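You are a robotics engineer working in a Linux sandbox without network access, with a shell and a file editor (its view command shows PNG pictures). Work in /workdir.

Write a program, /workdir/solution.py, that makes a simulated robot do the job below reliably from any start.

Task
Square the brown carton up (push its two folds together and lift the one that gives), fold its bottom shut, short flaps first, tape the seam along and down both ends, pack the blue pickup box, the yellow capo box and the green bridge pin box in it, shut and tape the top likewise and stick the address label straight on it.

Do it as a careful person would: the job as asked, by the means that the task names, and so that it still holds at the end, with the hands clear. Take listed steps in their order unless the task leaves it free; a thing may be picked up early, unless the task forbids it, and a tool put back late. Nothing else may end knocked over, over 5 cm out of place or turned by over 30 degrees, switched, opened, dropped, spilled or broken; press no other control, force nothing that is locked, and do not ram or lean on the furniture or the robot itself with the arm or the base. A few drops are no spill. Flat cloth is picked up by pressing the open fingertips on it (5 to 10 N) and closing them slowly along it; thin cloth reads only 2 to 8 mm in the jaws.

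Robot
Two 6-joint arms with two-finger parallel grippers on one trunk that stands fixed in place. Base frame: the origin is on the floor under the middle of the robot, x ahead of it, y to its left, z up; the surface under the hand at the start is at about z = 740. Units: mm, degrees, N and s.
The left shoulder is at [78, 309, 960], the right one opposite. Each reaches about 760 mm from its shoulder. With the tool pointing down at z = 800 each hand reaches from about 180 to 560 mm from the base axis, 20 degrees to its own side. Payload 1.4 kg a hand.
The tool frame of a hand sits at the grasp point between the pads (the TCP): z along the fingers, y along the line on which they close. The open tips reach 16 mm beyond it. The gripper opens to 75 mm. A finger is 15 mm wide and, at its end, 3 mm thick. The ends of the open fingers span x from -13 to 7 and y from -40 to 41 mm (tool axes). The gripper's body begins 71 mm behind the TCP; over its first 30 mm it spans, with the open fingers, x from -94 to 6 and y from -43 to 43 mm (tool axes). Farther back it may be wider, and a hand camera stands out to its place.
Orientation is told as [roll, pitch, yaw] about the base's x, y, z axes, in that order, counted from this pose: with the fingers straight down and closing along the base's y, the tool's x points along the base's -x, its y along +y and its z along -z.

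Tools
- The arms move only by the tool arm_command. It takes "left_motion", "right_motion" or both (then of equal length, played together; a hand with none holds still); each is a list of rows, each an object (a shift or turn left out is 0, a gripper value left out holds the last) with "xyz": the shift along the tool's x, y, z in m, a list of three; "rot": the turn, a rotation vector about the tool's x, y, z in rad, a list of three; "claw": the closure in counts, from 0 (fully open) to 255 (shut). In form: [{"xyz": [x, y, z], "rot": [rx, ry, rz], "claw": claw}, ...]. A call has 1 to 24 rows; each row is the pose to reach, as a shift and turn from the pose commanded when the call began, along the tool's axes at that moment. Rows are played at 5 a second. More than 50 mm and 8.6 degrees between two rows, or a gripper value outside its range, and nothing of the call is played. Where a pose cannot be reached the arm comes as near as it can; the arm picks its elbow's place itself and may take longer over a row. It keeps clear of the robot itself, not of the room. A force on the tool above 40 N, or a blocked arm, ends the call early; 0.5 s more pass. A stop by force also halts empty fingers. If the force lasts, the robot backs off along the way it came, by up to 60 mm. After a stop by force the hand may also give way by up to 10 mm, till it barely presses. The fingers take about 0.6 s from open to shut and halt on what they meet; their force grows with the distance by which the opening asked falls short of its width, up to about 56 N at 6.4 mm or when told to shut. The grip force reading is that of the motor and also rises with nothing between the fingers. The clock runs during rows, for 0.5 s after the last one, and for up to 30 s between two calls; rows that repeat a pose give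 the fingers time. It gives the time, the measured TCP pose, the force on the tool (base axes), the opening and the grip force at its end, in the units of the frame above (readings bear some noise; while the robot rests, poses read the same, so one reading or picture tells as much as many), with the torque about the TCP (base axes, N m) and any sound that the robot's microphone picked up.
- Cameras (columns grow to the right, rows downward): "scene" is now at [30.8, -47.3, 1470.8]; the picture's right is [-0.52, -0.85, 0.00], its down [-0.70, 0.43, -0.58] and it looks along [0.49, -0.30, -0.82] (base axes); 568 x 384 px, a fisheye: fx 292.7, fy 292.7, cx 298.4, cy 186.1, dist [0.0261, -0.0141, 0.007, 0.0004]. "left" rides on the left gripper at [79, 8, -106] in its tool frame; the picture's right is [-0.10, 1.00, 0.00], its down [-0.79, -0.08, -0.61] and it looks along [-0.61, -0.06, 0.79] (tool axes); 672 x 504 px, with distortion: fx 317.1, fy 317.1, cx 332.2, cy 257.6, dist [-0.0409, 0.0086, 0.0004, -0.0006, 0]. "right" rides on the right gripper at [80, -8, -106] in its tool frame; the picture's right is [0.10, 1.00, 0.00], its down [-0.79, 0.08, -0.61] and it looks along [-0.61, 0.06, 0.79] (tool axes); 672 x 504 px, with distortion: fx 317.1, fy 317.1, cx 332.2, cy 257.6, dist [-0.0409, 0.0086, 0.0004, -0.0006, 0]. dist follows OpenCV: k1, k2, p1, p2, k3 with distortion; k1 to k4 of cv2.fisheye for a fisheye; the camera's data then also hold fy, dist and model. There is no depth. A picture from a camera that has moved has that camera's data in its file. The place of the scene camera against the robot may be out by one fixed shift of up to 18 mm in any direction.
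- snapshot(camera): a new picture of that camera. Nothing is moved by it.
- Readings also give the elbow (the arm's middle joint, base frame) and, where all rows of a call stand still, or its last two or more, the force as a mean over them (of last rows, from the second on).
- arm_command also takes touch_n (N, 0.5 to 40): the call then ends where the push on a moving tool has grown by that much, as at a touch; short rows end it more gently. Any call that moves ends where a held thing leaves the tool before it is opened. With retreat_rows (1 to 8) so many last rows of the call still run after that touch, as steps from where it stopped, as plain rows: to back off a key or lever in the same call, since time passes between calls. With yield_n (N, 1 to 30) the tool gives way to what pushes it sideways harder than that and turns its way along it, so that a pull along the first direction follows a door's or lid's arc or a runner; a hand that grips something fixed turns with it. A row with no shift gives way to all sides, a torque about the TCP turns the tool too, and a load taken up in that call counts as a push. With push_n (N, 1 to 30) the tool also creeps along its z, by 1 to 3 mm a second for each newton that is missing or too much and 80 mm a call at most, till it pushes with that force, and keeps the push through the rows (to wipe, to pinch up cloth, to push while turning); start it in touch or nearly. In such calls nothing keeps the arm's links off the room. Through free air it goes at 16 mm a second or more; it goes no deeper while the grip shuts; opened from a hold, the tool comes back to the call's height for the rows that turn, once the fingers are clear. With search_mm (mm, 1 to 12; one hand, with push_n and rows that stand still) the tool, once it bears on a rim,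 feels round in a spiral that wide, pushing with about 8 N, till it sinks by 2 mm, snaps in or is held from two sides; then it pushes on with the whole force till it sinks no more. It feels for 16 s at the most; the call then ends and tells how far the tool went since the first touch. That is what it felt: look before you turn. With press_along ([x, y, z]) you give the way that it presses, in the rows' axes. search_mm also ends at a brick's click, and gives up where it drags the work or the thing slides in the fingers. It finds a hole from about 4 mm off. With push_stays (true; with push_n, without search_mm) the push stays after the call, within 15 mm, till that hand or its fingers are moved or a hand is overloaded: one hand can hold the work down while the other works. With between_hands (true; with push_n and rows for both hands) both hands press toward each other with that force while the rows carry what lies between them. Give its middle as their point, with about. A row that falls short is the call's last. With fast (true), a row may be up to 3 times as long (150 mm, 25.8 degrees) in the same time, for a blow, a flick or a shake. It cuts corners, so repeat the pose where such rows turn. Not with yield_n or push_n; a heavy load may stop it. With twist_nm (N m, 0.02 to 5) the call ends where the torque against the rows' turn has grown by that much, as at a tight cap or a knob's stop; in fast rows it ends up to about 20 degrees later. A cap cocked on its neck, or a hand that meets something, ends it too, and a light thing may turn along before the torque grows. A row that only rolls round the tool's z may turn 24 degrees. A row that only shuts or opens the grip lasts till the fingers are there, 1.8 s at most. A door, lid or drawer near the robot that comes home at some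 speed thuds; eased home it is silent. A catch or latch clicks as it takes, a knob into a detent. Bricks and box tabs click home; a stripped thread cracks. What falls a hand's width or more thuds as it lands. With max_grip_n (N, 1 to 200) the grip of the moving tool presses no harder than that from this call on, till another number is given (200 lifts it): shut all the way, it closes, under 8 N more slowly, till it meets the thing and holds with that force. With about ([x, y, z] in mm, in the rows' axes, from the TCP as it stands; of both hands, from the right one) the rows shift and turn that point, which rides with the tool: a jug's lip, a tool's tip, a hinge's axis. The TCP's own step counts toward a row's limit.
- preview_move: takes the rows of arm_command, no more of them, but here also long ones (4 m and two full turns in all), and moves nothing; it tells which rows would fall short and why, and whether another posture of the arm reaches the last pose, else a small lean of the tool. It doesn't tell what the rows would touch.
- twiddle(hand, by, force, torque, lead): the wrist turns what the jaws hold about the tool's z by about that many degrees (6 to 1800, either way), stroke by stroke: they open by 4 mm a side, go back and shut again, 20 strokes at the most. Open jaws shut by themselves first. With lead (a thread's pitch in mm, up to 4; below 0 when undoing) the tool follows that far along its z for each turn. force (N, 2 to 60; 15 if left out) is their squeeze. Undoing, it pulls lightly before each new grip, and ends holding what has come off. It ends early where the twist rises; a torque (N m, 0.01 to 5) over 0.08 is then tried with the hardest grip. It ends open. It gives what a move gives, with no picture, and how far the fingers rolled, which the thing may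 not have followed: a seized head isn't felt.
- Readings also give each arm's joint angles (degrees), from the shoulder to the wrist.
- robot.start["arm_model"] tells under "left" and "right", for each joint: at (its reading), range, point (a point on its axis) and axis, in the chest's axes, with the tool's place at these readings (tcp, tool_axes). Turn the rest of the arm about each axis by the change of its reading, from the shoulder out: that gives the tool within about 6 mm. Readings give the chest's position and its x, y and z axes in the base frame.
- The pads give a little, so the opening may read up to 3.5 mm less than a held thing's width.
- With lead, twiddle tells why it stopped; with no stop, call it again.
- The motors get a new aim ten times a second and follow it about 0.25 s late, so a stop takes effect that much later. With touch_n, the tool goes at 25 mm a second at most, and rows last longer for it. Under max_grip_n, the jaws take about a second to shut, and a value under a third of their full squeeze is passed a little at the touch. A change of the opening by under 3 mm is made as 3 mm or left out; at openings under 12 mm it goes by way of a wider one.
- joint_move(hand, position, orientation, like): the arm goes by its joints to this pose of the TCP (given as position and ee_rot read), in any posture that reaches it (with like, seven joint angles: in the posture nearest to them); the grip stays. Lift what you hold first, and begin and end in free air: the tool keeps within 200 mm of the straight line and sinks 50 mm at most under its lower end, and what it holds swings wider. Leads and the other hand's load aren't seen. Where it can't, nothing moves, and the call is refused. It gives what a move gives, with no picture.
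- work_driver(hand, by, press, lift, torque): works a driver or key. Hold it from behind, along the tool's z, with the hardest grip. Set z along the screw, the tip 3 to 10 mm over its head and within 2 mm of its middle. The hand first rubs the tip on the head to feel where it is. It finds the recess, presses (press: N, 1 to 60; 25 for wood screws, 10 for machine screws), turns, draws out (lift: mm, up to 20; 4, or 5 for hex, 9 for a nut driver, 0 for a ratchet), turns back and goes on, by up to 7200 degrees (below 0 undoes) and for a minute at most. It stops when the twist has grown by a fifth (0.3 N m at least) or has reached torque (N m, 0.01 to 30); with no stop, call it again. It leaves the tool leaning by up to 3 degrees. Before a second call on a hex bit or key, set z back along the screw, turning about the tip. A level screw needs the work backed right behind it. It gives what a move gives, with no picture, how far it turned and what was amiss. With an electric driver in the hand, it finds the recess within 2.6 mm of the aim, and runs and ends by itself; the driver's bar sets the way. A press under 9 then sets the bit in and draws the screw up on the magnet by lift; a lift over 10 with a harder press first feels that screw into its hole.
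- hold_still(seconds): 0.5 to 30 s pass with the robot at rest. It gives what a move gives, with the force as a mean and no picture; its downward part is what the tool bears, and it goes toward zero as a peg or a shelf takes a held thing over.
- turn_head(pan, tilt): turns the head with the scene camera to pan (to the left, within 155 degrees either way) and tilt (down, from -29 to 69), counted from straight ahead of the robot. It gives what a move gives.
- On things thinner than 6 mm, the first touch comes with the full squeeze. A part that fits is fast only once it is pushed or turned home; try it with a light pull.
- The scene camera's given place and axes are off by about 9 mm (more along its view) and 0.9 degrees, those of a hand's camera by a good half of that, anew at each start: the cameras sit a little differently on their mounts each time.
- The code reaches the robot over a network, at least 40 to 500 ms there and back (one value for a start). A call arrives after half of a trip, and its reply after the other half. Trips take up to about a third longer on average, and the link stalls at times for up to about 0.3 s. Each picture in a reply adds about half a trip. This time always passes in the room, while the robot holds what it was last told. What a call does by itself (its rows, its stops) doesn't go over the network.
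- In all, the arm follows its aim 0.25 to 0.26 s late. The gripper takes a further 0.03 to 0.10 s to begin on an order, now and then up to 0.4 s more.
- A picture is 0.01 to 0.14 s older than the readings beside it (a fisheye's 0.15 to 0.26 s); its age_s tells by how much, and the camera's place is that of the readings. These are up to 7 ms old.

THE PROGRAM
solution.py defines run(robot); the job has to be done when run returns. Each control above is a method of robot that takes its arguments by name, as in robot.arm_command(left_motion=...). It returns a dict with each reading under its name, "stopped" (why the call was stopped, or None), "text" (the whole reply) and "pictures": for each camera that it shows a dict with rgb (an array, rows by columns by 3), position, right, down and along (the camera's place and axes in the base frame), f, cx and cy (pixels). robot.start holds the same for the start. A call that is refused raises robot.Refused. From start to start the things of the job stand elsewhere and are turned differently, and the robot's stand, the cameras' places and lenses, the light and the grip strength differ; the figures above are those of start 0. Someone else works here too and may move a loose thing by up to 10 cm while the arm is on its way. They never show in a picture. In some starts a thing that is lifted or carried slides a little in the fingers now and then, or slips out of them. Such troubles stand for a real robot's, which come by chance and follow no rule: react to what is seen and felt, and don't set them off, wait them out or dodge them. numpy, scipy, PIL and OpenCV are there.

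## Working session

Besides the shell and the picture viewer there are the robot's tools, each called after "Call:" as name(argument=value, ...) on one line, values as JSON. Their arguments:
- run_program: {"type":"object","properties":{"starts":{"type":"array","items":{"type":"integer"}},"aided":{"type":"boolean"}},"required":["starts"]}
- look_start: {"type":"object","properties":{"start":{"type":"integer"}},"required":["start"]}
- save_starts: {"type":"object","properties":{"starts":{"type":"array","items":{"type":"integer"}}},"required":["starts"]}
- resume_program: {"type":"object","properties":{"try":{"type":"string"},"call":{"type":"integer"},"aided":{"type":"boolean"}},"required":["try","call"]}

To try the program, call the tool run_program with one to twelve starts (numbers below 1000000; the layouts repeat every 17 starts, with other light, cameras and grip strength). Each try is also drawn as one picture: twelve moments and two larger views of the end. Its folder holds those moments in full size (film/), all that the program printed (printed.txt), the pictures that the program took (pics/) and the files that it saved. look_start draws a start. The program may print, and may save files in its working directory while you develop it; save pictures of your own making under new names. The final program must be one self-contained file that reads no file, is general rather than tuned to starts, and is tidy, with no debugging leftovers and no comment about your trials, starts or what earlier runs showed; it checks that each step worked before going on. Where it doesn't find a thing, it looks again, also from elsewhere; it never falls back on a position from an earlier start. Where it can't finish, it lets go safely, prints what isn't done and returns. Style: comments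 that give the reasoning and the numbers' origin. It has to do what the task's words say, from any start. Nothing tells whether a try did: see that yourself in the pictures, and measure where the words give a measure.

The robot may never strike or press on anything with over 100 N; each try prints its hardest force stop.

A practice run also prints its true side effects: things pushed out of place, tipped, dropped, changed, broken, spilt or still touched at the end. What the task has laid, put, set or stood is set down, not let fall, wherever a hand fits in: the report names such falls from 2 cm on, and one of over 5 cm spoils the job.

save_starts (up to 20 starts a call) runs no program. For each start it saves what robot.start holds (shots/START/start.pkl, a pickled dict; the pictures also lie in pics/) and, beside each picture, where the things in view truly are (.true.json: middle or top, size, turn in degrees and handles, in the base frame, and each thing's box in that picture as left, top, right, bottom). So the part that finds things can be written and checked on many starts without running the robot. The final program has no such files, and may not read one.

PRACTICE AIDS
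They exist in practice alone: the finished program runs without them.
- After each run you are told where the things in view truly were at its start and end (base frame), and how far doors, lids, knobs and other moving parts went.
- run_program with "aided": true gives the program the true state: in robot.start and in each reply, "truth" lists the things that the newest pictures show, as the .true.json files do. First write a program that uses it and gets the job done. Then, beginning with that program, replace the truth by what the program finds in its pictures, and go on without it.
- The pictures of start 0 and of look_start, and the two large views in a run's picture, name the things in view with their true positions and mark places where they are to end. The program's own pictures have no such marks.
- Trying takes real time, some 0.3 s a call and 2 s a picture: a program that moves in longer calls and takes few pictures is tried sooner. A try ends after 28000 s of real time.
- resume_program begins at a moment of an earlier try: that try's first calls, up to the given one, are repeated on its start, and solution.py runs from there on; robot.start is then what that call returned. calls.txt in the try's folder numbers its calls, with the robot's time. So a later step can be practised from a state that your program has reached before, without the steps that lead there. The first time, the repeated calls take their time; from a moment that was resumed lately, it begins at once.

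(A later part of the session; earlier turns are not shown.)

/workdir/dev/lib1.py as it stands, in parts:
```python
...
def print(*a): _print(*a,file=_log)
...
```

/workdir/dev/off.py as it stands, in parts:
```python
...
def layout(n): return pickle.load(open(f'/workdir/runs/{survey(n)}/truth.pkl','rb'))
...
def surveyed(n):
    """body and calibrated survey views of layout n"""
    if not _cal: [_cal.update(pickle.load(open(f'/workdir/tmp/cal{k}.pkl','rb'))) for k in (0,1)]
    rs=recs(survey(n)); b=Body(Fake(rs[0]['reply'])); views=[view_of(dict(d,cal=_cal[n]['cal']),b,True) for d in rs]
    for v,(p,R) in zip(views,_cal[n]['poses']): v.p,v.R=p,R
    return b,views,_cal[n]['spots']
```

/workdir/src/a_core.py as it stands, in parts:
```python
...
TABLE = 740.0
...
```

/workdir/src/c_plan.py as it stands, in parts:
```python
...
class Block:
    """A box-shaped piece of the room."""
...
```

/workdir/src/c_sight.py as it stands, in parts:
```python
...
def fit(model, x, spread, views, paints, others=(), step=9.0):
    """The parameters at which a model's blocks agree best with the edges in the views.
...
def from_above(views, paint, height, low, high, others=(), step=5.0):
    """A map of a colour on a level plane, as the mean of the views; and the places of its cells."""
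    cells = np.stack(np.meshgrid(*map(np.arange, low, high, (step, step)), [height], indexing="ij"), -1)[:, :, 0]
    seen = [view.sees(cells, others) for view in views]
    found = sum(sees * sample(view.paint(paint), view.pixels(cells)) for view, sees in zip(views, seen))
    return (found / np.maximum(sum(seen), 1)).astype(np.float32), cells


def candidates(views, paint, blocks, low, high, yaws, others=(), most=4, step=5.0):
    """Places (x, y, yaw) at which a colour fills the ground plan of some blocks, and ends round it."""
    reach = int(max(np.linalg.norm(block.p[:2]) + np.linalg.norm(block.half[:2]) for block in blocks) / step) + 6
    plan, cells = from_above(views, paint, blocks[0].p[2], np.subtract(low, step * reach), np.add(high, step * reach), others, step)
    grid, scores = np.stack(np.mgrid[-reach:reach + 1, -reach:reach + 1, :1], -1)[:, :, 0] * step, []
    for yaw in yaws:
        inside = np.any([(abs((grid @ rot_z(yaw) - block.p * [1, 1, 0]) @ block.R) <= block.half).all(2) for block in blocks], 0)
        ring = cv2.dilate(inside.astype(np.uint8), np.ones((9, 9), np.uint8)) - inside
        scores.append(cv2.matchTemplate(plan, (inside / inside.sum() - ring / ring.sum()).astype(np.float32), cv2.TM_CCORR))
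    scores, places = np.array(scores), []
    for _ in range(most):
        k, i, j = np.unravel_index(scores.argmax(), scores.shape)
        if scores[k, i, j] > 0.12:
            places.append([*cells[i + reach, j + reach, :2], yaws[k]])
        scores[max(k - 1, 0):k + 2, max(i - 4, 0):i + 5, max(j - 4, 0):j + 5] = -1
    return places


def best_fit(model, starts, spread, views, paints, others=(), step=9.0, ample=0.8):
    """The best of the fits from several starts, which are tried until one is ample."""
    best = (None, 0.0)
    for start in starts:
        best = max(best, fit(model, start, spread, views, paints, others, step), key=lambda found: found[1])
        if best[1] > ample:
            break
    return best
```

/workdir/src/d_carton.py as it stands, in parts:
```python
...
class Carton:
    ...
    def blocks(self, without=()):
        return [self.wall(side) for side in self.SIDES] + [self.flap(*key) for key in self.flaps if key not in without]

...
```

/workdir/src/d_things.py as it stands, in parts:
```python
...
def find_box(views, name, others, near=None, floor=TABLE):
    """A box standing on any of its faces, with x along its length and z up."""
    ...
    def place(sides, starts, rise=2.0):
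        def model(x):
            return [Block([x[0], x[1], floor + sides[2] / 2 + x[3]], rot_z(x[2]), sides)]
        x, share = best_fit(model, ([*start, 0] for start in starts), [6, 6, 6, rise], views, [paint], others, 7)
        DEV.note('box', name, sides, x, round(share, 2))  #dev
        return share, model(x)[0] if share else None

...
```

```bash
cd /workdir && sed -n 330,620p src/e_job.py; cat tmp/label_exp.py tmp/e84.py
```

```text
        The crease yields at 0.5 N m, which would tip the carton over. Pressed down with 8 N, 6 cm
        inside the wall, the carton stands firm, and the table takes all of the load.
        """
        body, arm, first, end = self.body, self.left, self.carton, self.carton.upper_end
        key, upright = (side, end), first.flaps[side, end]

        def grasp(carton, angle, force, back, slant):
            pose, wall = pinching(arm, carton.flap(*key, angle), end, slant, LONG / 2 - 14 + 42 * back, 12), carton.wall(side)
            return pose.pushing(-force * Z, pose.p + (64 - (pose.p - wall.p) @ wall.R[:, 2]) * wall.R[:, 2])

        shape, before, after = self.shape(arm, 30), self.around(without=[key]), self.around(goal, [key])
        slant = best_of([(abs(slant - 22) / 50, shape,
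                          [(grasp(first, *step, slant), before) for step in ((upright, 0, 1), (upright, 0, 0), (35, 8, 0), (55, 8, 0))] +
                          [(grasp(first, 84, 8, 0, slant), Obstacles([]))] + [(grasp(goal, 50, 0, back, slant), after) for back in (0, 1)],
                          slant) for slant in (22, 15, 8, 30)], "hold a long flap")
        self.travel({arm: grasp(first, upright, 0, 1, slant)}, {arm: 34})
        body.move({arm: grasp(first, upright, 0, 0, slant)}, speed=50)
        body.grip({arm: 0})
        self.check(f'gripped {arm.width}')  #dev
        for angles in (range(5, 46, 5), (*range(50, 86, 5), 88, 88, 88)):
            body.play({arm: [grasp(first, a, min(8, 1 + a / 4), 0, slant) for a in angles]})
            self.check(f'roll {angles[-1]} {arm.width}'); DEV.note('       ', arm.pose.p - arm.goal.p, turn_of(arm.pose.R @ arm.goal.R.T))  #dev
        body.play({arm: [grasp(first, a, max(0, a - 54) / 4, 0, slant) for a in (*range(80, 54, -5), 52, 52)]})
        body.move({arm: [grasp(carton, 52, 0, 0, slant).pushing(self.weight / 3 * Z) for carton in first.way_to(goal, 4)]}, speed=40, spin=15)
        self.check(f'moved'); say('   plan', goal); DEV.note('       ', arm.pose.p - arm.goal.p, turn_of(arm.pose.R @ arm.goal.R.T))  #dev
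        body.grip({arm: 30})
        body.move({arm: grasp(goal, 50, 0, 1, slant)}, speed=60)
        self.check('released')  #dev
        self.carton = goal.bent({key: 45})

    # ---------------------------------------------------------------- taping

    def take_gun(self):
        """Takes the gun by its handle. Where the wrist can't turn far enough, the jaws turn the gun."""
        body, arm, gun = self.body, self.right, self.gun
        self.held = gun_in_tool(SLANT)

        def grasp(turned, up):
            return Pose(gun.p + gun.R @ HANDLE + up * Z, rot_z(turned) @ gun.R @ self.held.R.T)

        turned = next((a for a in range(0, 30, 2) if min(arm.room(grasp(a, up)) for up in (0, 70)) > 3), None)
        DEV.note('dry', 'turned', turned)  #dev
        self.travel({arm: grasp(turned, 70)}, {arm: 60})
        body.move({arm: grasp(turned, 0)}, speed=50)
        body.grip({arm: 0})
        body.grip({arm: 0})
        del self.things["red tape gun"]
        arm.load = np.column_stack([self.held.p + GUN_BALLS[:, :3] @ self.held.R.T, GUN_BALLS[:, 3]])
        arm.weight, arm.weight_at = GUN_WEIGHT, self.held.p + self.held.R @ GUN_MIDDLE
        self.gun_grasp = grasp(turned, 0)
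        body.move({arm: [grasp(turned, up) for up in (0, 80)]}, speed=60)

    def put_gun_back(self):
        body, arm, grasp = self.body, self.right, self.gun_grasp
        self.travel({arm: grasp.shifted(60 * Z)})
        body.move({arm: [grasp.shifted(8 * Z)]}, speed=50)
        body.move({arm: [grasp, grasp.pushing(-arm.weight * Z, grasp.p + grasp.R @ arm.weight_at)]}, speed=15)
        arm.load, arm.weight = None, 0.0
        body.move({arm: grasp})
        body.grip({arm: 55})
        body.move({arm: grasp.shifted(70 * Z)}, speed=80)
        gun = Pose(grasp.p + grasp.R @ self.held.p, grasp.R @ self.held.R)
        self.things["red tape gun"] = gun_blocks(gun)

    def fingertips(self, s, w, above, force, lean, heading, roll):
        """The left hand's pose with its fingertips on the shut face, s mm along the seam and w mm behind it."""
        way = self.carton.way
        toward, tip = -rot_z(heading) @ way, self.carton.middle + s * way + w * np.cross(way, Z) + (FACE + above) * Z
        return touching(tip, -Z, leaning(toward, lean, -toward) @ rot_z(roll)).pushing(-force * Z, tip)

    def hold_shut(self):
        """Presses both long flaps down with the left hand, a fingertip on each; the jaws close as they sink."""
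        body, arm, carton = self.body, self.left, self.carton
        shut = carton.bent({(side, carton.upper_end): 90 for side in carton.SIDES})
        shape, around = self.shape(arm, OPEN), self.around(shut)
        lean = best_of([(lean / 100, shape, [(self.fingertips(60, 0, *step, lean, 0, 0), around) for step in ((70, 0), (0, 14))], lean)
                        for lean in (42, 46, 52, 60)], "hold the flaps shut")
        self.travel({arm: self.fingertips(60, 0, 70, 0, lean, 0, 0)}, {arm: OPEN})
        for above, force, width in ((42, 0, OPEN), (25, 5, 62), (13, 8, 44), (3, 12, 28), (0, 14, 18)):
            body.move({arm: self.fingertips(60, 0, above, force, lean, 0, 0)}, speed=30, widths={arm: width})
        self.check(f'shut'); DEV.note('      ', arm.pose.p - arm.goal.p, arm.force_at(arm.pose.p + 16 * arm.pose.R[:, 2]), arm.width)  #dev
        self.carton = shut

    def rolling(self, s, lean, force, gap=0.0):
        roller, press = on_seam(self.carton, s)
        return wielding(self.held, roller - gap * press, gun_axes(self.carton.way, lean)).pushing(force * press, roller)

    def tape(self):
        """Lays one strip: up the right end, along the seam and down the left end.

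        The tape sticks under 4 N or more. On an edge that push would throw the soft arm off its way,
        so the roller goes round the edges just clear of them.
        """
        body, left, right = self.body, self.left, self.right
        top, edge = LONG / 2 + CARD - 10, LONG / 2 + CARD + np.pi / 2 * ROLLER
        wall, foot = edge + 12, edge + LEG

        def roll(*steps, speed=30):
            rows = right.line([self.rolling(*step) for step in steps], speed)
            body.play({right: rows, left: [hold.pushing(-0.6 * row.force * [1, 1, 0]) for row in rows]} if hold.force.any() else {right: rows})
            self.check(f'roll {np.round(steps[-1])}'); p = right.pose.p + right.pose.R @ self.held.p; g = right.goal.p + right.goal.R @ self.held.p  #dev
            DEV.note('      roller', (p - self.seen.middle) @ self.seen.R, 'err', (p - g) @ self.seen.R, 'F', right.force_at(p) @ self.seen.R, 'w', right.width, left.pose.p - left.goal.p)  #dev

        def feel(s, lean):
            """Rests the roller on a face, too lightly to stick, and so learns where that face is."""
            body.settle(right)
            for _ in range(5):
                roll((s, lean, 0), (s, lean, 2), speed=15)
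                roller, press = on_seam(self.carton, s)
                beyond = (right.pose.p + right.pose.R @ self.held.p - roller) @ press
                self.carton = self.carton.moved(self.carton.middle + beyond * press, self.carton.R)
                if abs(beyond) < 3:
                    return
            raise Trouble("the roller does not find the carton")

        def round_edge(first, last, leans):
            roll((first, leans[0], 0, 0), *[(s, lean, 0, 6) for s, lean in zip(np.linspace(first, last, 5), np.linspace(*leans, 5))])

        def let_go():
            body.move({left: [Pose(left.pose.p, left.goal.R), Pose(left.pose.p + 45 * unit(Z - left.goal.R[:, 2]), left.goal.R)]}, speed=60)

        self.travel({right: self.rolling(-foot, -5, 0, 50)}, exact=False)
        self.hold_shut()
        hold = left.goal
        body.move({right: self.rolling(-foot, -5, 0, 10)}, speed=60)
        feel(-foot, -5)
        roll((-foot, -5, 6), (-wall, -5, 6))
        round_edge(-wall, -top, (-5, 0))
        feel(-top, 0)
        roll((-top, 0, 7), (0, 5, 7))
        # Half of the strip holds the flaps. The left hand makes room, and comes back behind the gun.
        let_go()
        last_leg = [self.rolling(s, 49, force) for s, force in ((top, 0), (wall, 6), (foot, 6))]
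        shape, behind = self.shape(left, 0), self.around(other=(self.shape(right), *last_leg))
        how = best_of([(abs(how[0] - 50) / 300 + how[1] / 200 + how[2] / 100 + abs(how[3] + 30) / 300 + abs(how[4]) / 600, shape,
                        [(self.fingertips(*how[:2], above, force, *how[2:]), behind) for above, force in ((0, 13), (30, 0))], how)
                       for how in itertools.product((50, 85, 15), (32, 45, 58), (46, 54, 62, 75), range(-70, -9, 15), range(-90, 46, 45))],
                      "steady the carton")
        self.travel({left: Pose([330, 380, 1080], rpy(0, -30, 10))}, {left: 0}, exact=False)
        hold = left.goal
        roll((top, 35, 7))
        roll((top, 35, 2), (top, 49, 1))
        self.travel({left: self.fingertips(*how[:2], 30, 0, *how[2:])})
        body.move({left: [self.fingertips(*how[:2], 0, force, *how[2:]) for force in (0, 14)]}, speed=25)
        hold = left.goal
        round_edge(top, wall + 3, (49, 49))
        feel(wall + 3, 49)
        roll((wall + 3, 49, 5), (foot + 5, 49, 5))
        roll((foot + 5, 33, 5))     # below 41 degrees the blade bears on the wall, and cuts
        roll((foot + 5, 45, 0), (foot + 5, 45, 0, 10))
        let_go()
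        self.travel({left: Pose([330, 380, 1080], rpy(0, -30, 10))}, exact=False)
        body.move({right: self.rolling(foot, 30, 0, 35).shifted(90 * Z)}, speed=80)

    def tip_over(self, goal, pivot, force=5.0):
        """Turns the carton a quarter about its length, onto the goal.

        The fingertips squeeze its ends at the pivot (y and z in its axes). That is 6 cm off its middle
        of mass, so it swings round by its own weight as they lift it.
        """
        body, first = self.body, self.carton
        way = first.way_to(goal, 18)
        lifts = np.interp(range(19), (0, 6, 14, 18), (0, 8, 8, 0))
        near = [(carton, self.around(carton)) for carton in way[::6]]

        def press(arm, carton, gap, lean, aside, spin):
            inward = -arm.side * carton.R[:, 0]
            spot = carton.middle + carton.R @ [arm.side * (LONG / 2 + CARD), *pivot]
            return touching(spot, inward, leaning(rot_z(aside) @ inward, lean, np.cross(carton.R[:, 0], Z)) @ rot_z(spin)).shifted(-gap * inward)

        hows = {}
        for arm in body.arms:
            hows[arm] = best_of([(abs(how[0] - 45) / 60 + abs(abs(how[1]) - 15) / 100 + abs(how[2]) / 300, self.shape(arm, 0),
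                                  [(press(arm, carton, 0, *how), around) for carton, around in near] +
                                  [(press(arm, carton, 15, *how), around) for carton, around in (near[0], near[-1])], how)
                                 for how in itertools.product((32, 40, 50, 60), (0, 15, -15, 30, -30, -40, -50), (0, 30, -30))], "turn the carton")

        def squeeze(steps):
            body.play({arm: [press(arm, carton, -2, *how).shifted(lift * Z).pushing(-newtons * arm.side * carton.R[:, 0] + 0.06 * lift * Z)
                             for carton, lift, newtons in steps] for arm, how in hows.items()})
            self.check('tip'); say('   plan', steps[-1][0])  #dev
            DEV.note('      ', *[(a.pose.p + 16 * a.pose.R[:, 2] - self.seen.middle) @ self.seen.R for a in body.arms], *[a.pose.p - a.goal.p for a in body.arms])  #dev

        self.travel({arm: press(arm, first, 15, *how) for arm, how in hows.items()}, dict.fromkeys(hows, 0))
        body.move({arm: press(arm, first, -2, *how) for arm, how in hows.items()}, speed=30)
        squeeze([(first, 0, newtons) for newtons in np.linspace(0, force, 5)])
        for k in (1, 7, 13):
            squeeze([(carton, lift, force) for carton, lift in zip(way[k:k + 6], lifts[k:])])
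        squeeze([(goal, -3, newtons) for newtons in np.linspace(force, 0, 5)])
        body.move({arm: press(arm, goal, 15, *how) for arm, how in hows.items()}, speed=40)
        self.check('tipped')  #dev
        self.carton = goal

    # ---------------------------------------------------------------- packing

    def carry(self, arm, name, take, put, up):
        """Takes a box with the tool at one pose and sets it down at the other, coming from up."""
        body, box = self.body, self.things[name][0]
        self.travel({arm: take.shifted(50 * Z)}, {arm: OPEN})
        body.move({arm: take}, speed=60)
        body.grip({arm: 0}, max_grip_n=30)
        DEV.note('width', arm.width, body.reply[arm.name + '_grip_force'])  #dev
        del self.things[name]
        arm.load = box_balls(box, take)
        body.move({arm: take.shifted(50 * Z)}, speed=80)
        DEV.note('lifted', arm.pose.p - arm.goal.p, arm.force_at(arm.pose.p))  #dev
        self.travel({arm: put.shifted(up)})
        body.move({arm: put.shifted(up * 14 / up[2])}, speed=70)
        body.settle(arm)
        body.move({arm: put.shifted(-2 * Z)}, speed=25)
        DEV.note('down', arm.pose.p - arm.goal.p, arm.force_at(arm.pose.p))  #dev
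        body.grip({arm: 2 * box.half[1] + 7}, max_grip_n=200)
        arm.load = None
        body.move({arm: put.shifted(up)}, speed=80)
        turned = put.R @ take.R.T
        self.things[name] = [Block(put.p + turned @ (box.p - take.p), rot_z(atan2d(*(turned @ box.R)[1::-1, 0])), 2 * box.half)]

    def relay(self, name):
        """Moves a box to where the right hand can take it from straight above."""
        box, spots = self.things[name][0], []
        around = self.around(without=[name])
        for x, y, yaw in itertools.product(range(250, 430, 30), range(-90, 151, 30), (0, 45, 90, 135)):
            spot = Block([x, y, box.p[2]], rot_z(yaw), 2 * box.half)
            if x > self.front + 70 and around.gaps(spot.p + np.linspace(-1, 1, 5)[:, None] * spot.R[:, 0] * spot.half[0])[1:].min() > 60:
                spots.append((np.hypot(x - 330, y) / 300, spot))
        spots = [(cost, spot) for cost, spot in sorted(spots, key=lambda s: s[0]) if max(
            ease(self.shape(self.right, OPEN), [(taking(spot, 8, 0, flip, 12).shifted(up * Z), around) for up in (0, 50)])
            for flip in (0, 180)) > 0.9][:24]
        options = []
        for arm in self.body.arms:
            shape = self.shape(arm, OPEN)
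            for how in itertools.product(range(-60, 61, 10), (0, 12, -12, 24, -24), (0, 180)):
                take = taking(box, *how)
                stations = [(take.shifted(up * Z), around) for up in (0, 50)]
                if ease(shape, stations, 0) > 0:
                    for (cost, spot), turned in itertools.product(spots, (0, 180)):
                        put = taking(spot, how[0], 0, how[2] + turned)
                        options.append((cost + abs(how[0]) / 100 + abs(how[1]) / 25, shape,
                                        [(put.shifted(up * Z), around) for up in (0, 50)] + stations, (arm, take, put)))
        arm, take, put = best_of(options, "fetch the " + name)
        DEV.note('dry', arm.name, put.p)  #dev
        self.carry(arm, name, take, put, 50 * Z)
        if arm is self.left:
            self.travel({arm: ready(arm)}, exact=False)

    def pack(self, name, lane, floor):
        """Sets a box down in the carton: lengthwise, midway between its ends, lane mm behind the seam.

        The hand is nearly as long and as wide as the carton. Leaning a little toward the robot, it keeps
        its wrist off the far flap.
        """
        arm, carton = self.right, self.carton
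        far, inside = np.cross(carton.way, Z), Obstacles(carton.blocks())
        for _ in range(3):
            box, around, options = self.things[name][0], self.around(without=[name]), []
            for pitch, flip, lean, along, sense in itertools.product((8, 0), (0, 180), (3, 7, 11), (0, 3, -3), (1, -1)):
                edge = carton.middle + (lane - box.half[1]) * far + (TABLE + floor - carton.middle[2]) * Z
                tilt = turn(-lean * carton.way)
                tilted = Block(edge + tilt @ (box.half[1] * far + box.half[2] * Z),
                               tilt @ axes(Z, sense * carton.way), 2 * box.half)
                take, put = (taking(it, pitch, 0, flip, 2 * pitch - 4 + along) for it in (box, tilted))
                up = (TALL + FLAP + 25 - floor) * Z + (1.4 * lean - lane) * far
                options.append((lean / 100 + abs(along) / 50, self.shape(arm, 2 * box.half[1] + 7),
                                [(take.shifted(h * Z), around) for h in (0, 50)] + [(put.shifted(t * up), inside) for t in (0, 1, 0.3, 0.6)],
                                (take, put, up)))
            try:
                return self.carry(arm, name, *best_of(options, "pack the " + name, -0.25))
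            except Unreachable:
                self.relay(name)
        raise Trouble(f"the {name} stays out of reach")

    def shove(self, name):
        """Pushes a box that the right hand has just set down against the carton's near wall."""
        body, arm, carton, box = self.body, self.right, self.carton, self.things[name][0]
        far, camera = np.cross(carton.way, Z), carton.way * np.sign(carton.way @ arm.goal.R[:, 0])

        def tips(w, up, lean):
            return tip_at(carton.middle + w * far - 4 * camera + (box.p[2] + box.half[2] + up - carton.middle[2]) * Z, leaning(far, lean, camera))

        behind, end = (box.p - carton.middle) @ far + box.half[1] + 17, 2 * box.half[1] - WIDE / 2 + 9
        body.move({arm: tips(20, 110, 8)}, speed=80, widths={arm: 0})
        body.move({arm: [tips(behind, 15, 15), tips(behind, -12, 15)]}, speed=60)
        body.move({arm: tips(end, -12, 3)}, speed=40)
        body.move({arm: [tips(end + 8, 10, 3), tips(0, 160, 3)]}, speed=80)
        self.things[name] = [Block(box.p + (box.half[1] - WIDE / 2 - (box.p - carton.middle) @ far) * far, box.R, 2 * box.half)]

    def check(self, what):  #dev
        self.seen = true_carton(self, getattr(self, 'seen', self.carton)); say(what, self.seen)  #dev
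def run(robot):
    job = dev_job(robot); DEV.quiet=True; b=job.body; L,R=b.arms
    c=job.carton = true_carton(job, Carton([498,-152,866],rot_z(-58)@rot_x(-90),88).bent({(s,-1):90 for s in Carton.SIDES})); say('c',c)
    job.travel({R:ready(R)},exact=False)
    for n in ('blue pickup box','yellow capo box','green bridge pin box'): DEV.note(n,job.things[n][0].p)
    label=Block([584,97,815],rot_z(-85),[76,114,0])
    def lab(what,cams=('scene',)):
        for cam in cams: b.look(cam)
        t=DEV.truth['address label']; DEV.note(DEV.n,what,{k:v for k,v in t.items() if k!='name'},'L',L.pose.p+16*L.pose.R[:,2],L.width,'F',L.force_at(L.pose.p), 'R',R.pose.p+16*R.pose.R[:,2],R.force_at(R.pose.p))
    def grasp(depth,dip,flip): return tip_at(label.at(y=-57+depth),axes(cosd(dip)*label.R[:,1]-sind(dip)*Z,flip*label.R[:,0]))
    way=c.way; top=c.middle+FACE*Z
    def lay(s,up,dip,flip): return tip_at(top+s*way+up*Z,axes(-cosd(dip)*way-sind(dip)*Z,flip*np.cross(Z,way)))
    sh=job.shape(L,30); ar=job.around(without=['label feeder'])
    dip,flip=best_of([(abs(dip-12)/50,sh,[(grasp(d,dip,flip),ar) for d in (14,-40,-100)]+[(lay(43,u,28,flip),Obstacles([])) for u in (5,60)],(dip,flip)) for dip in (12,20,28) for flip in (1,-1)],'label')
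    job.travel({L:grasp(-25,dip,flip)},{L:26}); lab('before',('left',))
    b.move({L:grasp(14,dip,flip)},speed=40); b.settle(L); b.grip({L:0}); lab('pinched',('left',))
    for d,u in ((0,4),(-30,12),(-90,30)):
        b.move({L:grasp(d,dip,flip).shifted(u*Z)},speed=30); lab(f'pull {d}',('left',))
    job.travel({L:lay(43,110,10,flip)}); 
    side=aimed(top+np.cross(way,Z)*-150+60*Z-40*way,top+20*Z,0,R)
    def wiping(s,w,up,f,lean,head,spin): return touching(top+s*way+w*np.cross(way,Z)+up*Z,-Z,leaning(rot_z(head)@way,lean,-way)@rot_z(spin)).pushing(-f*Z)
    sh=job.shape(R,0); ar=job.around(other=(job.shape(L,30),lay(43,10,27,flip),lay(43,110,10,flip)))
    how=best_of([(abs(h[0]-25)/100+abs(h[1])/200,sh,[(wiping(s,0,u,f,*h),ar) for s,u,f in ((-120,70,0),(-40,0,6),(0,0,6))],h) for h in itertools.product((15,25,35,45),range(-90,31,30),range(-180,180,45))],'wipe')
    def wipe(*a): return wiping(*a,*how)
    job.travel({R:wipe(-120,0,70,0)},{R:0}); lab('above',('left','right','scene'))
    for up,dp in ((70,15),(45,20),(25,24),(10,27)):
        b.move({L:lay(43,up,dp,flip)},speed=25); b.settle(L); lab(f'lay {up}',('left','right'))
    b.move({R:[wipe(-40,0,40,0),wipe(-40,0,5,0)]},speed=60); b.move({R:[wipe(-40,0,0,0),wipe(-40,0,0,6)]},speed=20); lab('pressed',('left',))
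    b.move({R:wipe(0,0,0,6)},speed=20); lab('wiped',('left',))
    b.move({L:lay(43,14,27,flip)},widths={L:12}); b.grip({L:12}); lab('opened',('left',))
    b.move({L:lay(80,16,27,flip)},speed=20); lab('back',('left',))
    b.move({L:lay(130,60,27,flip)},speed=50); b.move({R:wipe(55,0,0,6)},speed=20); lab('wiped',('left',))
    b.move({R:wipe(0,0,70,0)}); lab('up',('left','right'))
    job.travel({L:ready(L),R:ready(R)},exact=False); lab('end'); job.check('end')
def run(robot):
    job = dev_job(robot); DEV.quiet=True; b=job.body; L,R=b.arms
    for n in ('blue pickup box','yellow capo box','green bridge pin box'): job.things.pop(n,None)
    c=job.carton = true_carton(job, Carton([498,-152,792],rot_z(-53)@rot_x(90),88).bent({(s,-1):90 for s in Carton.SIDES}))
    goal=c.set_down(np.array([415,-245,792.]),rot_z(-78)@rot_x(90))
    for arm in (R,L):
        other=job.other(arm); first=job.carton
        grasp=job.hold_flap(other,goal,(70,50,85))
        b.move({other:[grasp(x) for x in first.way_to(goal,4)]},speed=40,spin=15); job.carton=goal; job.check('held')
        job.fold_short(arm); goal=job.carton
        b.grip({other:30}); b.move({other:grasp(job.carton,1)},speed=60)
        job.travel({L:ready(L),R:ready(R)},exact=False); job.check('folded')
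    for side in ('left','right'): job.crease(side)
    job.travel({R:ready(R)},exact=False)
    job.carton=true_carton(job,job.carton)
    goal=job.carton.set_down(np.array([425,-215,792.]),rot_z(-58)@rot_x(90))
    job.fold_long(goal.far_side,job.carton); job.fold_long(goal.near_side,goal.bent(job.carton.flaps))
    job.travel({L:ready(L)},exact=False); job.carton=true_carton(job,job.carton); true_gun(job)
    job.take_gun(); job.tape(); job.put_gun_back(); job.check('taped')
    job.travel({R:ready(R)},exact=False)
    c=np.array(DEV.truth['address label']['centre'])
    for eye in ([-150,-30,110],[-120,110,30],[-170,0,-10]):
        for roll in (0,30,-30,60,-60,90,-90):
            P=aimed(c+eye,c+[-40,0,0],roll,L)
            if ease(job.shape(L),[(P,job.around())])>0.5: job.travel({L:P}); b.look('left'); break
```

```bash
cd /workdir && cat tmp/f4.py tmp/f1.py dev/dry.py dev/l.sh; ls runs | tail -30; ls runs/086_start11 | head -50
```

```text
from off import *
DEV.note=lambda *a:log.append(a[-1]); out={}
for n in range(int(sys.argv[1]),17,2):
    b,views,spots=surveyed(n); T=layout(n); log=[]; t0=time.time(); views=views[:-1]
    B={k:find_box(views,k,[]) for k in BOXES}; off=np.mean([B[k].p-T[k]['centre'] for k in B],0); t1=time.time()
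    g=find_gun(views,[]); l=find_label(views,[]); lf=find_leaflet(spots,views); st=find_station(views,list(B.values()))
    tg=T.get('red tape gun'); tl=T.get('carton leaflet')
    print(n,off,'gun',g and (g.p+g.R@[-141.5,50.3,1]-off-(tg['centre'] if tg else 0),round(yaw_of(g.R)-(tg['yaw'] if tg else 0),1)),'lab',l and l.p-off-T['address label']['centre'],
          'leaf',(lf.p-off*[1,1,0]).round(),round(yaw_of(lf.R)),tl and (tl['centre'][:2],tl['yaw']),'st',(st-off[:2]).round(),log,round(t1-t0),round(time.time()-t1),flush=True)
from off import *
BOXES={'blue pickup box':(100,52,36),'yellow capo box':(95,48,28),'green bridge pin box':(70,42,26)}
ims=[]
for n in map(int,sys.argv[1:]):
    b,views,spots=surveyed(n); T=layout(n); t0=time.time()
    flat=lambda x:Carton([x[0],x[1],743.5+x[3]],rot_z(x[2]),2).blocks()
    c=candidates(views[::3],'card',[Block([75,0,748],np.eye(3),[370,250,9])],(250,-400),(650,100),np.arange(-130,-49,6),most=2)
    x,q=max((fit(flat,[*p,0],[8,8,3,5],views,['card'],step=14) for p in c[:1]),key=lambda r:r[1]); t=T['brown carton']; off=x[:2]-t['centre'][:2]; dz=x[3]
    print(n,'carton',off,round(x[2]-t['yaw'],1),'dz',round(dz,1),round(q,2),DEV.fitted[3],round(time.time()-t0,1)); ims.append(overlay())
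    for name,size in BOXES.items():
        paint=name.split()[0]; t0=time.time()
        box=lambda x:[Block([x[0],x[1],TABLE+size[2]/2+x[3]],rot_z(x[2]),size)]
        c=candidates(views[::3],paint,box([0,0,0,dz]),(170,-150),(700,330),np.arange(0,180,12),most=2)
        r=[fit(box,[*p,dz],[6,6,6,3],views,[paint],step=7) for p in c]; x,q=max(r,key=lambda r:r[1]); t=T[name]
        print('    ',paint,x[:2]-t['centre'][:2]-off,round(wrap(x[2]-t['yaw'],180),1),'dz',round(x[3]-dz,1),np.round([a[1] for a in r],2).tolist(),round(time.time()-t0,1))
        fit(box,x,[2,2,2,2],views,[paint],step=7); ims.append(overlay())
cv2.imwrite('/workdir/tmp/m.jpg',np.vstack(ims[:4]))
#!/usr/bin/env python3
# dry.py run call < experiment : builds solution.py (as b.py) and runs it on an ideal robot; planned carton stands in for the truth
import sys,subprocess,os,glob
exp=sys.stdin.read(); open("/workdir/tmp/last_exp.py","w").write(exp); subprocess.run([sys.executable,'/workdir/dev/b.py']+sys.argv[1:],input=exp,text=True)
os.chdir('/workdir/tmp'); exec(open('/workdir/solution.py').read()); src=open('/workdir/dev/off.py').read(); exec(src[src.index('class Fake'):])
rs=[d for d in recs(sys.argv[1]) if d['truth']]; d=min(rs,key=lambda d:abs(d['n']-int(sys.argv[2])-.6))
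robot=Dry(d['reply']); first=[True]; real=true_carton
robot.snapshot=lambda camera:None; robot.hold_still=lambda seconds:robot.r
def true_carton(job,like):
    if not first: job.carton.miss=0; return job.carton
    first.clear(); DEV.truth.update({t['name']:dict(t,n=DEV.n) for t in d['truth']}); return real(job,like)
Body.look=lambda *a:None; DEV.save=lambda b:None; Body.settle=lambda *a,**k:None
def note(*a):
    if a[0] in('choose','route','dry'): print(*a,flush=True)
def moved(s,b,paths):
    for a in b.arms: a.q=a.joints_for(a.goal)
    if min(a.room(p) for a,ps in paths.items() for p in ps)<5: print('  room',[(a.name,round(min(a.room(p) for p in ps))) for a,ps in paths.items()])
DEV.note=note; Dev.moved=moved
try: run(robot); print('dry ok', robot.rows/5,'s')
except Trouble as e: print('TROUBLE',e)
#!/bin/bash
# l.sh run : compact log
cut -c1-${2:-190} /workdir/runs/$1*/log.txt | sed 's/ u \[/ u[/; s/v \[ *-\?0\. *-\?0\. -100.\] //; s/low 0\.[0-9] //; s/RB9. //; s/LB9. //; s/; the commanded pose.*//; s/\[ */[/g; s/  */ /g' | grep -v '^route [a-z]* 0.0'
064_start13
064_start14
064_start15
064_start16
064_start6
064_start7
064_start8
064_start9
065_start11
066_start11
067_start11
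068_start11
069_start11
070_start11
071_start11
072_start11
073_start11
074_start11
075_start11
076_start11
077_start11
078_start11
079_start11
080_start11
081_start11
082_start11
083_start11
084_start11
085_start11
086_start11
calls.txt
film
film.png
log.txt
p291.pkl
p294.pkl
p301.pkl
p303.pkl
p305.pkl
p307.pkl
p316.pkl
p317.pkl
p318.pkl
p325.pkl
p326.pkl
p331.pkl
p332.pkl
p336.pkl
p337.pkl
p341.pkl
p342.pkl
p345.pkl
p347.pkl
p350.pkl
p352.pkl
p355.pkl
p357.pkl
p358.pkl
p362.pkl
p363.pkl
pics
printed.txt
solution.py
states.pkl
v291s.jpg
v294l.jpg
v301l.jpg
v303l.jpg
v305l.jpg
v307l.jpg
v316l.jpg
v317r.jpg
v318s.jpg
v325l.jpg
v326r.jpg
v331l.jpg
v332r.jpg
v336l.jpg
v337r.jpg
v341l.jpg
```

View /workdir/start0/pics/000_scene.png

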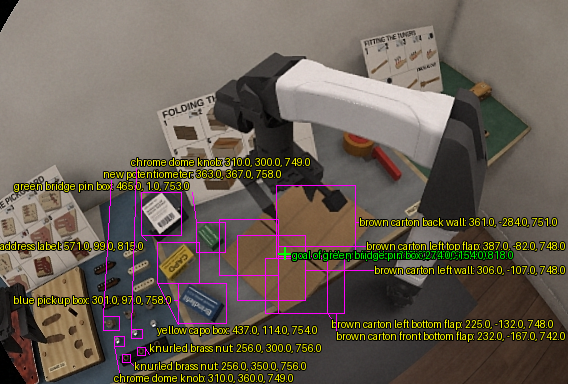

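```bash
cd /workdir && python3 - <<'E'
import re
p='src/d_things.py'; s=open(p).read()
s=s.replace("[6, 6, 6, rise], views","[7, 7, 14, rise], views")
open(p,'w').write(s)
p='src/c_sight.py'; s=open(p).read()
s=s.replace('''        best = max(best, fit(model, start, spread, views, paints, others, step), key=lambda found: found[1])
''','''        found = fit(model, start, spread, views, paints, others, step)
        if 0.25 < found[1] <= ample:        # partly on the thing; from there, the rest may be in reach
            found = max(found, fit(model, found[0], spread, views, paints, others, step), key=lambda found: found[1])
        best = max(best, found, key=lambda found: found[1])
''')
open(p,'w').write(s)
E
export OMP_NUM_THREADS=1 OPENBLAS_NUM_THREADS=1; (dev/py tmp/f4.py 0 > tmp/o1 2>&1 &  dev/py tmp/f4.py 1 > tmp/o2 2>&1; wait); cat tmp/o1 tmp/o2 | sed 's/np.float64//g; s/array//g; s/  */ /g' | cut -c1-260
```

```text
0 [ 2.8 -5.1 -1.4] gun (([-5.7, 0.7, 2.8]), (-0.2)) lab [-1.5 -1.1 0.4] leaf [ 644. -207. 871.] -99 ([657.0, -208.0], -99.0) st [190. 155.] [(0.89), (0.87), (0.92), (0.86), (1.0), (0.69)] 3 2
2 [ 7.5 -4.6 -5.2] gun (([-5.2, 1.4, 3.1]), (0.4)) lab [-3.3 -1.3 -0.5] leaf [ 762. -164. 876.] -88 None st [296. 250.] [(0.87), (0.87), (0.86), (0.93), (0.99), (0.57)] 3 3
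4 [-8.9 -0.2 1.1] gun (([ 562.6, -436.7, 769.8]), (-12.0)) lab [-1.7 -1.9 -0.2] leaf [689. -82. 873.] -92 None st [242. 310.] [(0.85), (0.84), (0.93), (0.88), (0.99), (0.7)] 3 3
6 [-3. -4.1 -1. ] gun (([-5.6, 0.3, 4.1]), (-0.1)) lab [-1.9 -0.9 0.2] leaf [ 719. -211. 873.] -90 None st [241. 209.] [(0.94), (0.89), (0.9), (0.93), (0.99), (0.75)] 3 3
8 [-12.5 4.2 3. ] gun (([ 1.9, -4. , 0.6]), (0.9)) lab [-0.2 0.9 -1. ] leaf [ 597. -375. 875.] -90 ([621.0, -376.0], -91.0) st [136. 111.] [(0.92), (0.88), (0.94), (0.79), (0.99), (0.73)] 3 2
10 [ 2.7 -5.4 -1.1] gun (([-7.2, -0.8, 3.2]), (-0.2)) lab [-3. -1.6 1.7] leaf [ 808. -309. 873.] -89 None st [340. 110.] [(0.9), (0.84), (0.88), (0.88), (0.99), (0.86)] 3 2
12 [ 1.5 3.9 -2.7] gun (([-1.1, 0.1, 2.8]), (0.7)) lab [-1.8 0.5 0.4] leaf [ 786. -151. 870.] -90 None st [291. 256.] [(0.86), (0.83), (0.9), (0.95), (0.99), (0.68)] 3 2
14 [-10.7 2.3 -1.1] gun (([-2.2, 0.2, 2.4]), (1.2)) lab [-2. -0.1 -0.9] leaf [ 682. -259. 874.] -97 ([698.0, -261.0], -98.0) st [239. 158.] [(0.9), (0.83), (0.9), (0.89), (0.99), (0.62)] 3 2
16 [-3.1 -2.2 1. ] gun (([-6.4, 0.1, 2.9]), (-0.4)) lab [-2. -2.5 0.2] leaf [ 716. -182. 875.] -92 None st [291. 257.] [(0.85), (0.9), (0.8), (0.94), (0.99), (0.78)] 2 2
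1 [-6. 4.6 0.2] gun (([-1.5, 0. , 1.2]), (0.8)) lab [-0.2 -0.4 -1.5] leaf [ 630. -261. 869.] -90 ([641.0, -260.0], -90.0) st [144. 155.] [(0.88), (0.87), (0.91), (0.9), (1.0), (0.62)] 3 2
3 [ 8.8 9.6 -2.3] gun (([2.3, 0.3, 0.9]), (0.6)) lab [-1.8 1.4 -0.4] leaf [ 623. -172. 877.] -89 None st [144. 255.] [(0.84), (0.84), (0.94), (0.93), (0.99), (0.57)] 3 3
5 [-6.2 -1.4 3.3] gun (([-8.8, -1.5, 2.4]), (-0.5)) lab [-2. -3. -0.6] leaf [ 657. -153. 876.] -93 None st [199. 256.] [(0.86), (0.8), (0.85), (0.9), (0.99), (0.76)] 3 2
Traceback (most recent call last):
 File "/workdir/tmp/f4.py", line 5, in <module>
 B={k:find_box(views,k,[]) for k in BOXES}; off=np.mean([B[k].p-T[k]['centre'] for k in B],0); t1=time.time()
 ^^^^^^
AttributeError: 'NoneType' object has no attribute 'p'
```

```bash
cd /workdir && cat > tmp/f7.py <<'E'
from off import *
n=7
b,views,spots=surveyed(n); T=layout(n); views=views[:-1]
for k in BOXES:
    print(k,T[k]['centre'],T[k]['yaw']); print(find_box(views,k,[]))
sides=BOXES['green bridge pin box']
plan = [Block([0, 0, TABLE + sides[2] / 2], np.eye(3), sides)]
print(candidates(views,'green',plan,*AREA,np.arange(0,180,12),[],6))
m,cells=from_above(views,'green',TABLE+13,(500,-150),(760,150))
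cv2.imwrite('/workdir/tmp/m.png',cv2.resize(np.clip(m*255,0,255).astype(np.uint8)[::-1,::-1],None,fx=6,fy=6,interpolation=0))
E
dev/py tmp/f7.py
```

```text
blue pickup box [392.0, 131.0, 758.0] -91.0
box blue pickup box (100, 52, 36) [392.7 132.3  88.6   1.7] 0.81
<off.Block object at 0x7fb788487930>
yellow capo box [533.0, 129.0, 754.0] 176.0
box yellow capo box (95, 48, 28) [533.7 129.3  -4.4  -0.3] 0.87
<off.Block object at 0x7fb7884af290>
green bridge pin box [631.0, 43.0, 753.0] 80.0
box green bridge pin box (70, 42, 26) [634.3  45.8 119.1  -2.1] 0.49
box green bridge pin box (70, 26, 42) [622.7  43.9  79.   -1.7] 0.59
box green bridge pin box (42, 26, 70) [624.1  57.4  81.1   0.1] 0.39
None
[[np.float64(630.0), np.float64(45.0), np.int64(120)], [np.float64(635.0), np.float64(50.0), np.int64(144)], [np.float64(635.0), np.float64(55.0), np.int64(168)], [np.float64(635.0), np.float64(60.0), np.int64(0)], [np.float64(640.0), np.float64(40.0), np.int64(72)], [np.float64(635.0), np.float64(45.0), np.int64(96)]]
```

View /workdir/tmp/m.png

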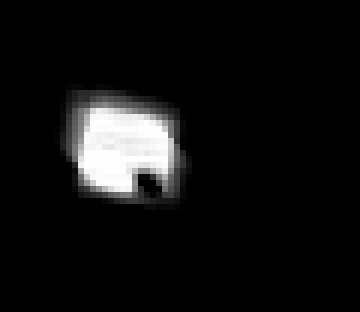

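```bash
cd /workdir && python3 - <<'E'
p='src/c_sight.py'; s=open(p).read()
old=s[s.index("    plan, cells = from_above(views, paint, blocks[0].p[2]"):s.index("    grid, scores =")]
new='''    # Seen at a slant, a thing smears over any one plane; only its plan is covered both high up and low down.
    (upper, cells), (lower, _) = (from_above(views, paint, blocks[0].p[2] + up * blocks[0].half[2], np.subtract(low, step * reach),
                                             np.add(high, step * reach), others, step) for up in (0.8, -0.8))
    plan = np.minimum(upper, lower)
'''
s=s.replace(old,new); open(p,'w').write(s)
E
export OMP_NUM_THREADS=1 OPENBLAS_NUM_THREADS=1; sed -i 's/range(int(sys.argv\[1\]),17,2)/map(int,sys.argv[1:])/' tmp/f4.py; (dev/py tmp/f4.py 7 9 11 > tmp/o1 2>&1 &  dev/py tmp/f4.py 13 15 0 > tmp/o2 2>&1; wait); cat tmp/o1 tmp/o2 | sed 's/np.float64//g; s/array//g; s/  */ /g' | cut -c1-260
```

```text
7 [ 0.2 0.5 -0.2] gun (([-6.3, 1.7, 2.2]), (0.3)) lab [-2.7 -1.3 -1.3] leaf [ 822. -261. 871.] -90 None st [353. 160.] [(0.8), (0.87), (0.91), (0.85), (0.99), (0.73)] 3 3
9 [-3.9 1.4 2.1] gun (([ 0.4, -4.5, -0.5]), (0.3)) lab [-1. -0.6 0.1] leaf [ 561. -211. 875.] -91 ([581.0, -211.0], -91.0) st [137. 159.] [(0.88), (0.86), (0.93), (0.81), (0.99), (0.7)] 3 3
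11 [-1.9 -4.5 -4.2] gun (([-4.2, 0.8, 2.6]), (0.4)) lab [-1.2 -0.6 0.9] leaf [ 654. -207. 877.] -86 None st [190. 204.] [(0.82), (0.88), (0.88), (0.92), (0.99), (0.54)] 3 3
13 [-3.8 -0.6 -2.2] gun (([-3.3, 1.9, 1.6]), (0.6)) lab [-3.2 -1.1 0.1] leaf [ 780. -215. 868.] -92 None st [292. 206.] [(0.87), (0.83), (0.94), (0.91), (0.99), (0.67)] 3 3
15 [-8.5 -0.3 -3. ] gun (([-2. , 0.3, 0.9]), (0.5)) lab [-3.3 -1.1 -1.5] leaf [ 772. -274. 876.] -90 None st [291. 155.] [(0.88), (0.86), (0.87), (0.89), (0.99), (0.5)] 3 3
0 [ 2.8 -5.1 -1.4] gun (([-5.7, 0.7, 2.8]), (-0.2)) lab [-1.5 -1.2 0.4] leaf [ 644. -207. 871.] -99 ([657.0, -208.0], -99.0) st [190. 155.] [(0.88), (0.87), (0.92), (0.86), (1.0), (0.69)] 3 3
```

```bash
cd /workdir
for r in 076 078 079 080 081 084; do echo $r $(ls runs/${r}_start11/v*.jpg | sed 's/.*\/v//; s/.jpg//' | tr '\n' ' '); done; cat dev/mont.py
```

```text
076 162s 173s 175s 177s 179s 183s 189s 191s 193s 195s 199s 209s 223s 230s 232s 234s 241s 243s 244l 249s 251s 259s 263s 265s 267s 271s 273s 275l
078 199s 210s 224s 229s 231s 233s 237s 239s 244s 246s 254s 260s 262s 264s 266s 268s 270s 272s 274s 278s 291s 292s 295r
079 291s 300s 302s 304s 306s 308s 310s 311s 320s 322s 324s 326s 328s 330s 333s
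080 333s 354s 355r 360s 361r 386s 387r 437s 438r 440s
081 440s 457s 465s 467s 469s 471s 474s 479s 489s 494s 496s 498s 500s 503s 508s 516s 518s 520s 523s 529s 531s 533s 536s 543s 545s 547s 549s 553s 562s 564s 566s 568s 572s 597s 604s 606s 608s 610s 612s
084 440s 451s 459s 461s 463s 465s 468s 473s 483s 491s 493s 495s 497s 500s 506s 514s 516s 518s 521s 527s 529s 531s 534s 536s
import sys,cv2,numpy as np,os
# mont.py out cols scale files... (suffix :r rotates by 180)
out,cols,sc=sys.argv[1],int(sys.argv[2]),float(sys.argv[3]); ims=[]
for f in sys.argv[4:]:
    rot=f.endswith(':r'); f=f[:-2] if rot else f
    im=cv2.imread(f)
    if rot: im=im[::-1,::-1].copy()
    im=cv2.resize(im,None,fx=sc,fy=sc,interpolation=cv2.INTER_CUBIC if sc>1 else cv2.INTER_AREA)
    cv2.putText(im,os.path.basename(f)[:-4],(4,16),0,.5,(0,255,255),1); ims.append(im)
H=max(i.shape[0] for i in ims); W=max(i.shape[1] for i in ims)
ims=[cv2.copyMakeBorder(i,0,H-i.shape[0],0,W-i.shape[1],0) for i in ims]
while len(ims)%cols: ims.append(np.zeros_like(ims[0]))
cv2.imwrite(out,np.vstack([np.hstack(ims[i:i+cols]) for i in range(0,len(ims),cols)]))
```

```bash
cd /workdir && python3 dev/mont.py tmp/m.jpg 3 1 runs/076_start11/v162s.jpg runs/078_start11/v199s.jpg runs/078_start11/v292s.jpg runs/079_start11/v333s.jpg runs/080_start11/v440s.jpg runs/086_start11/v363s.jpg
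```

```text
(no output)
```

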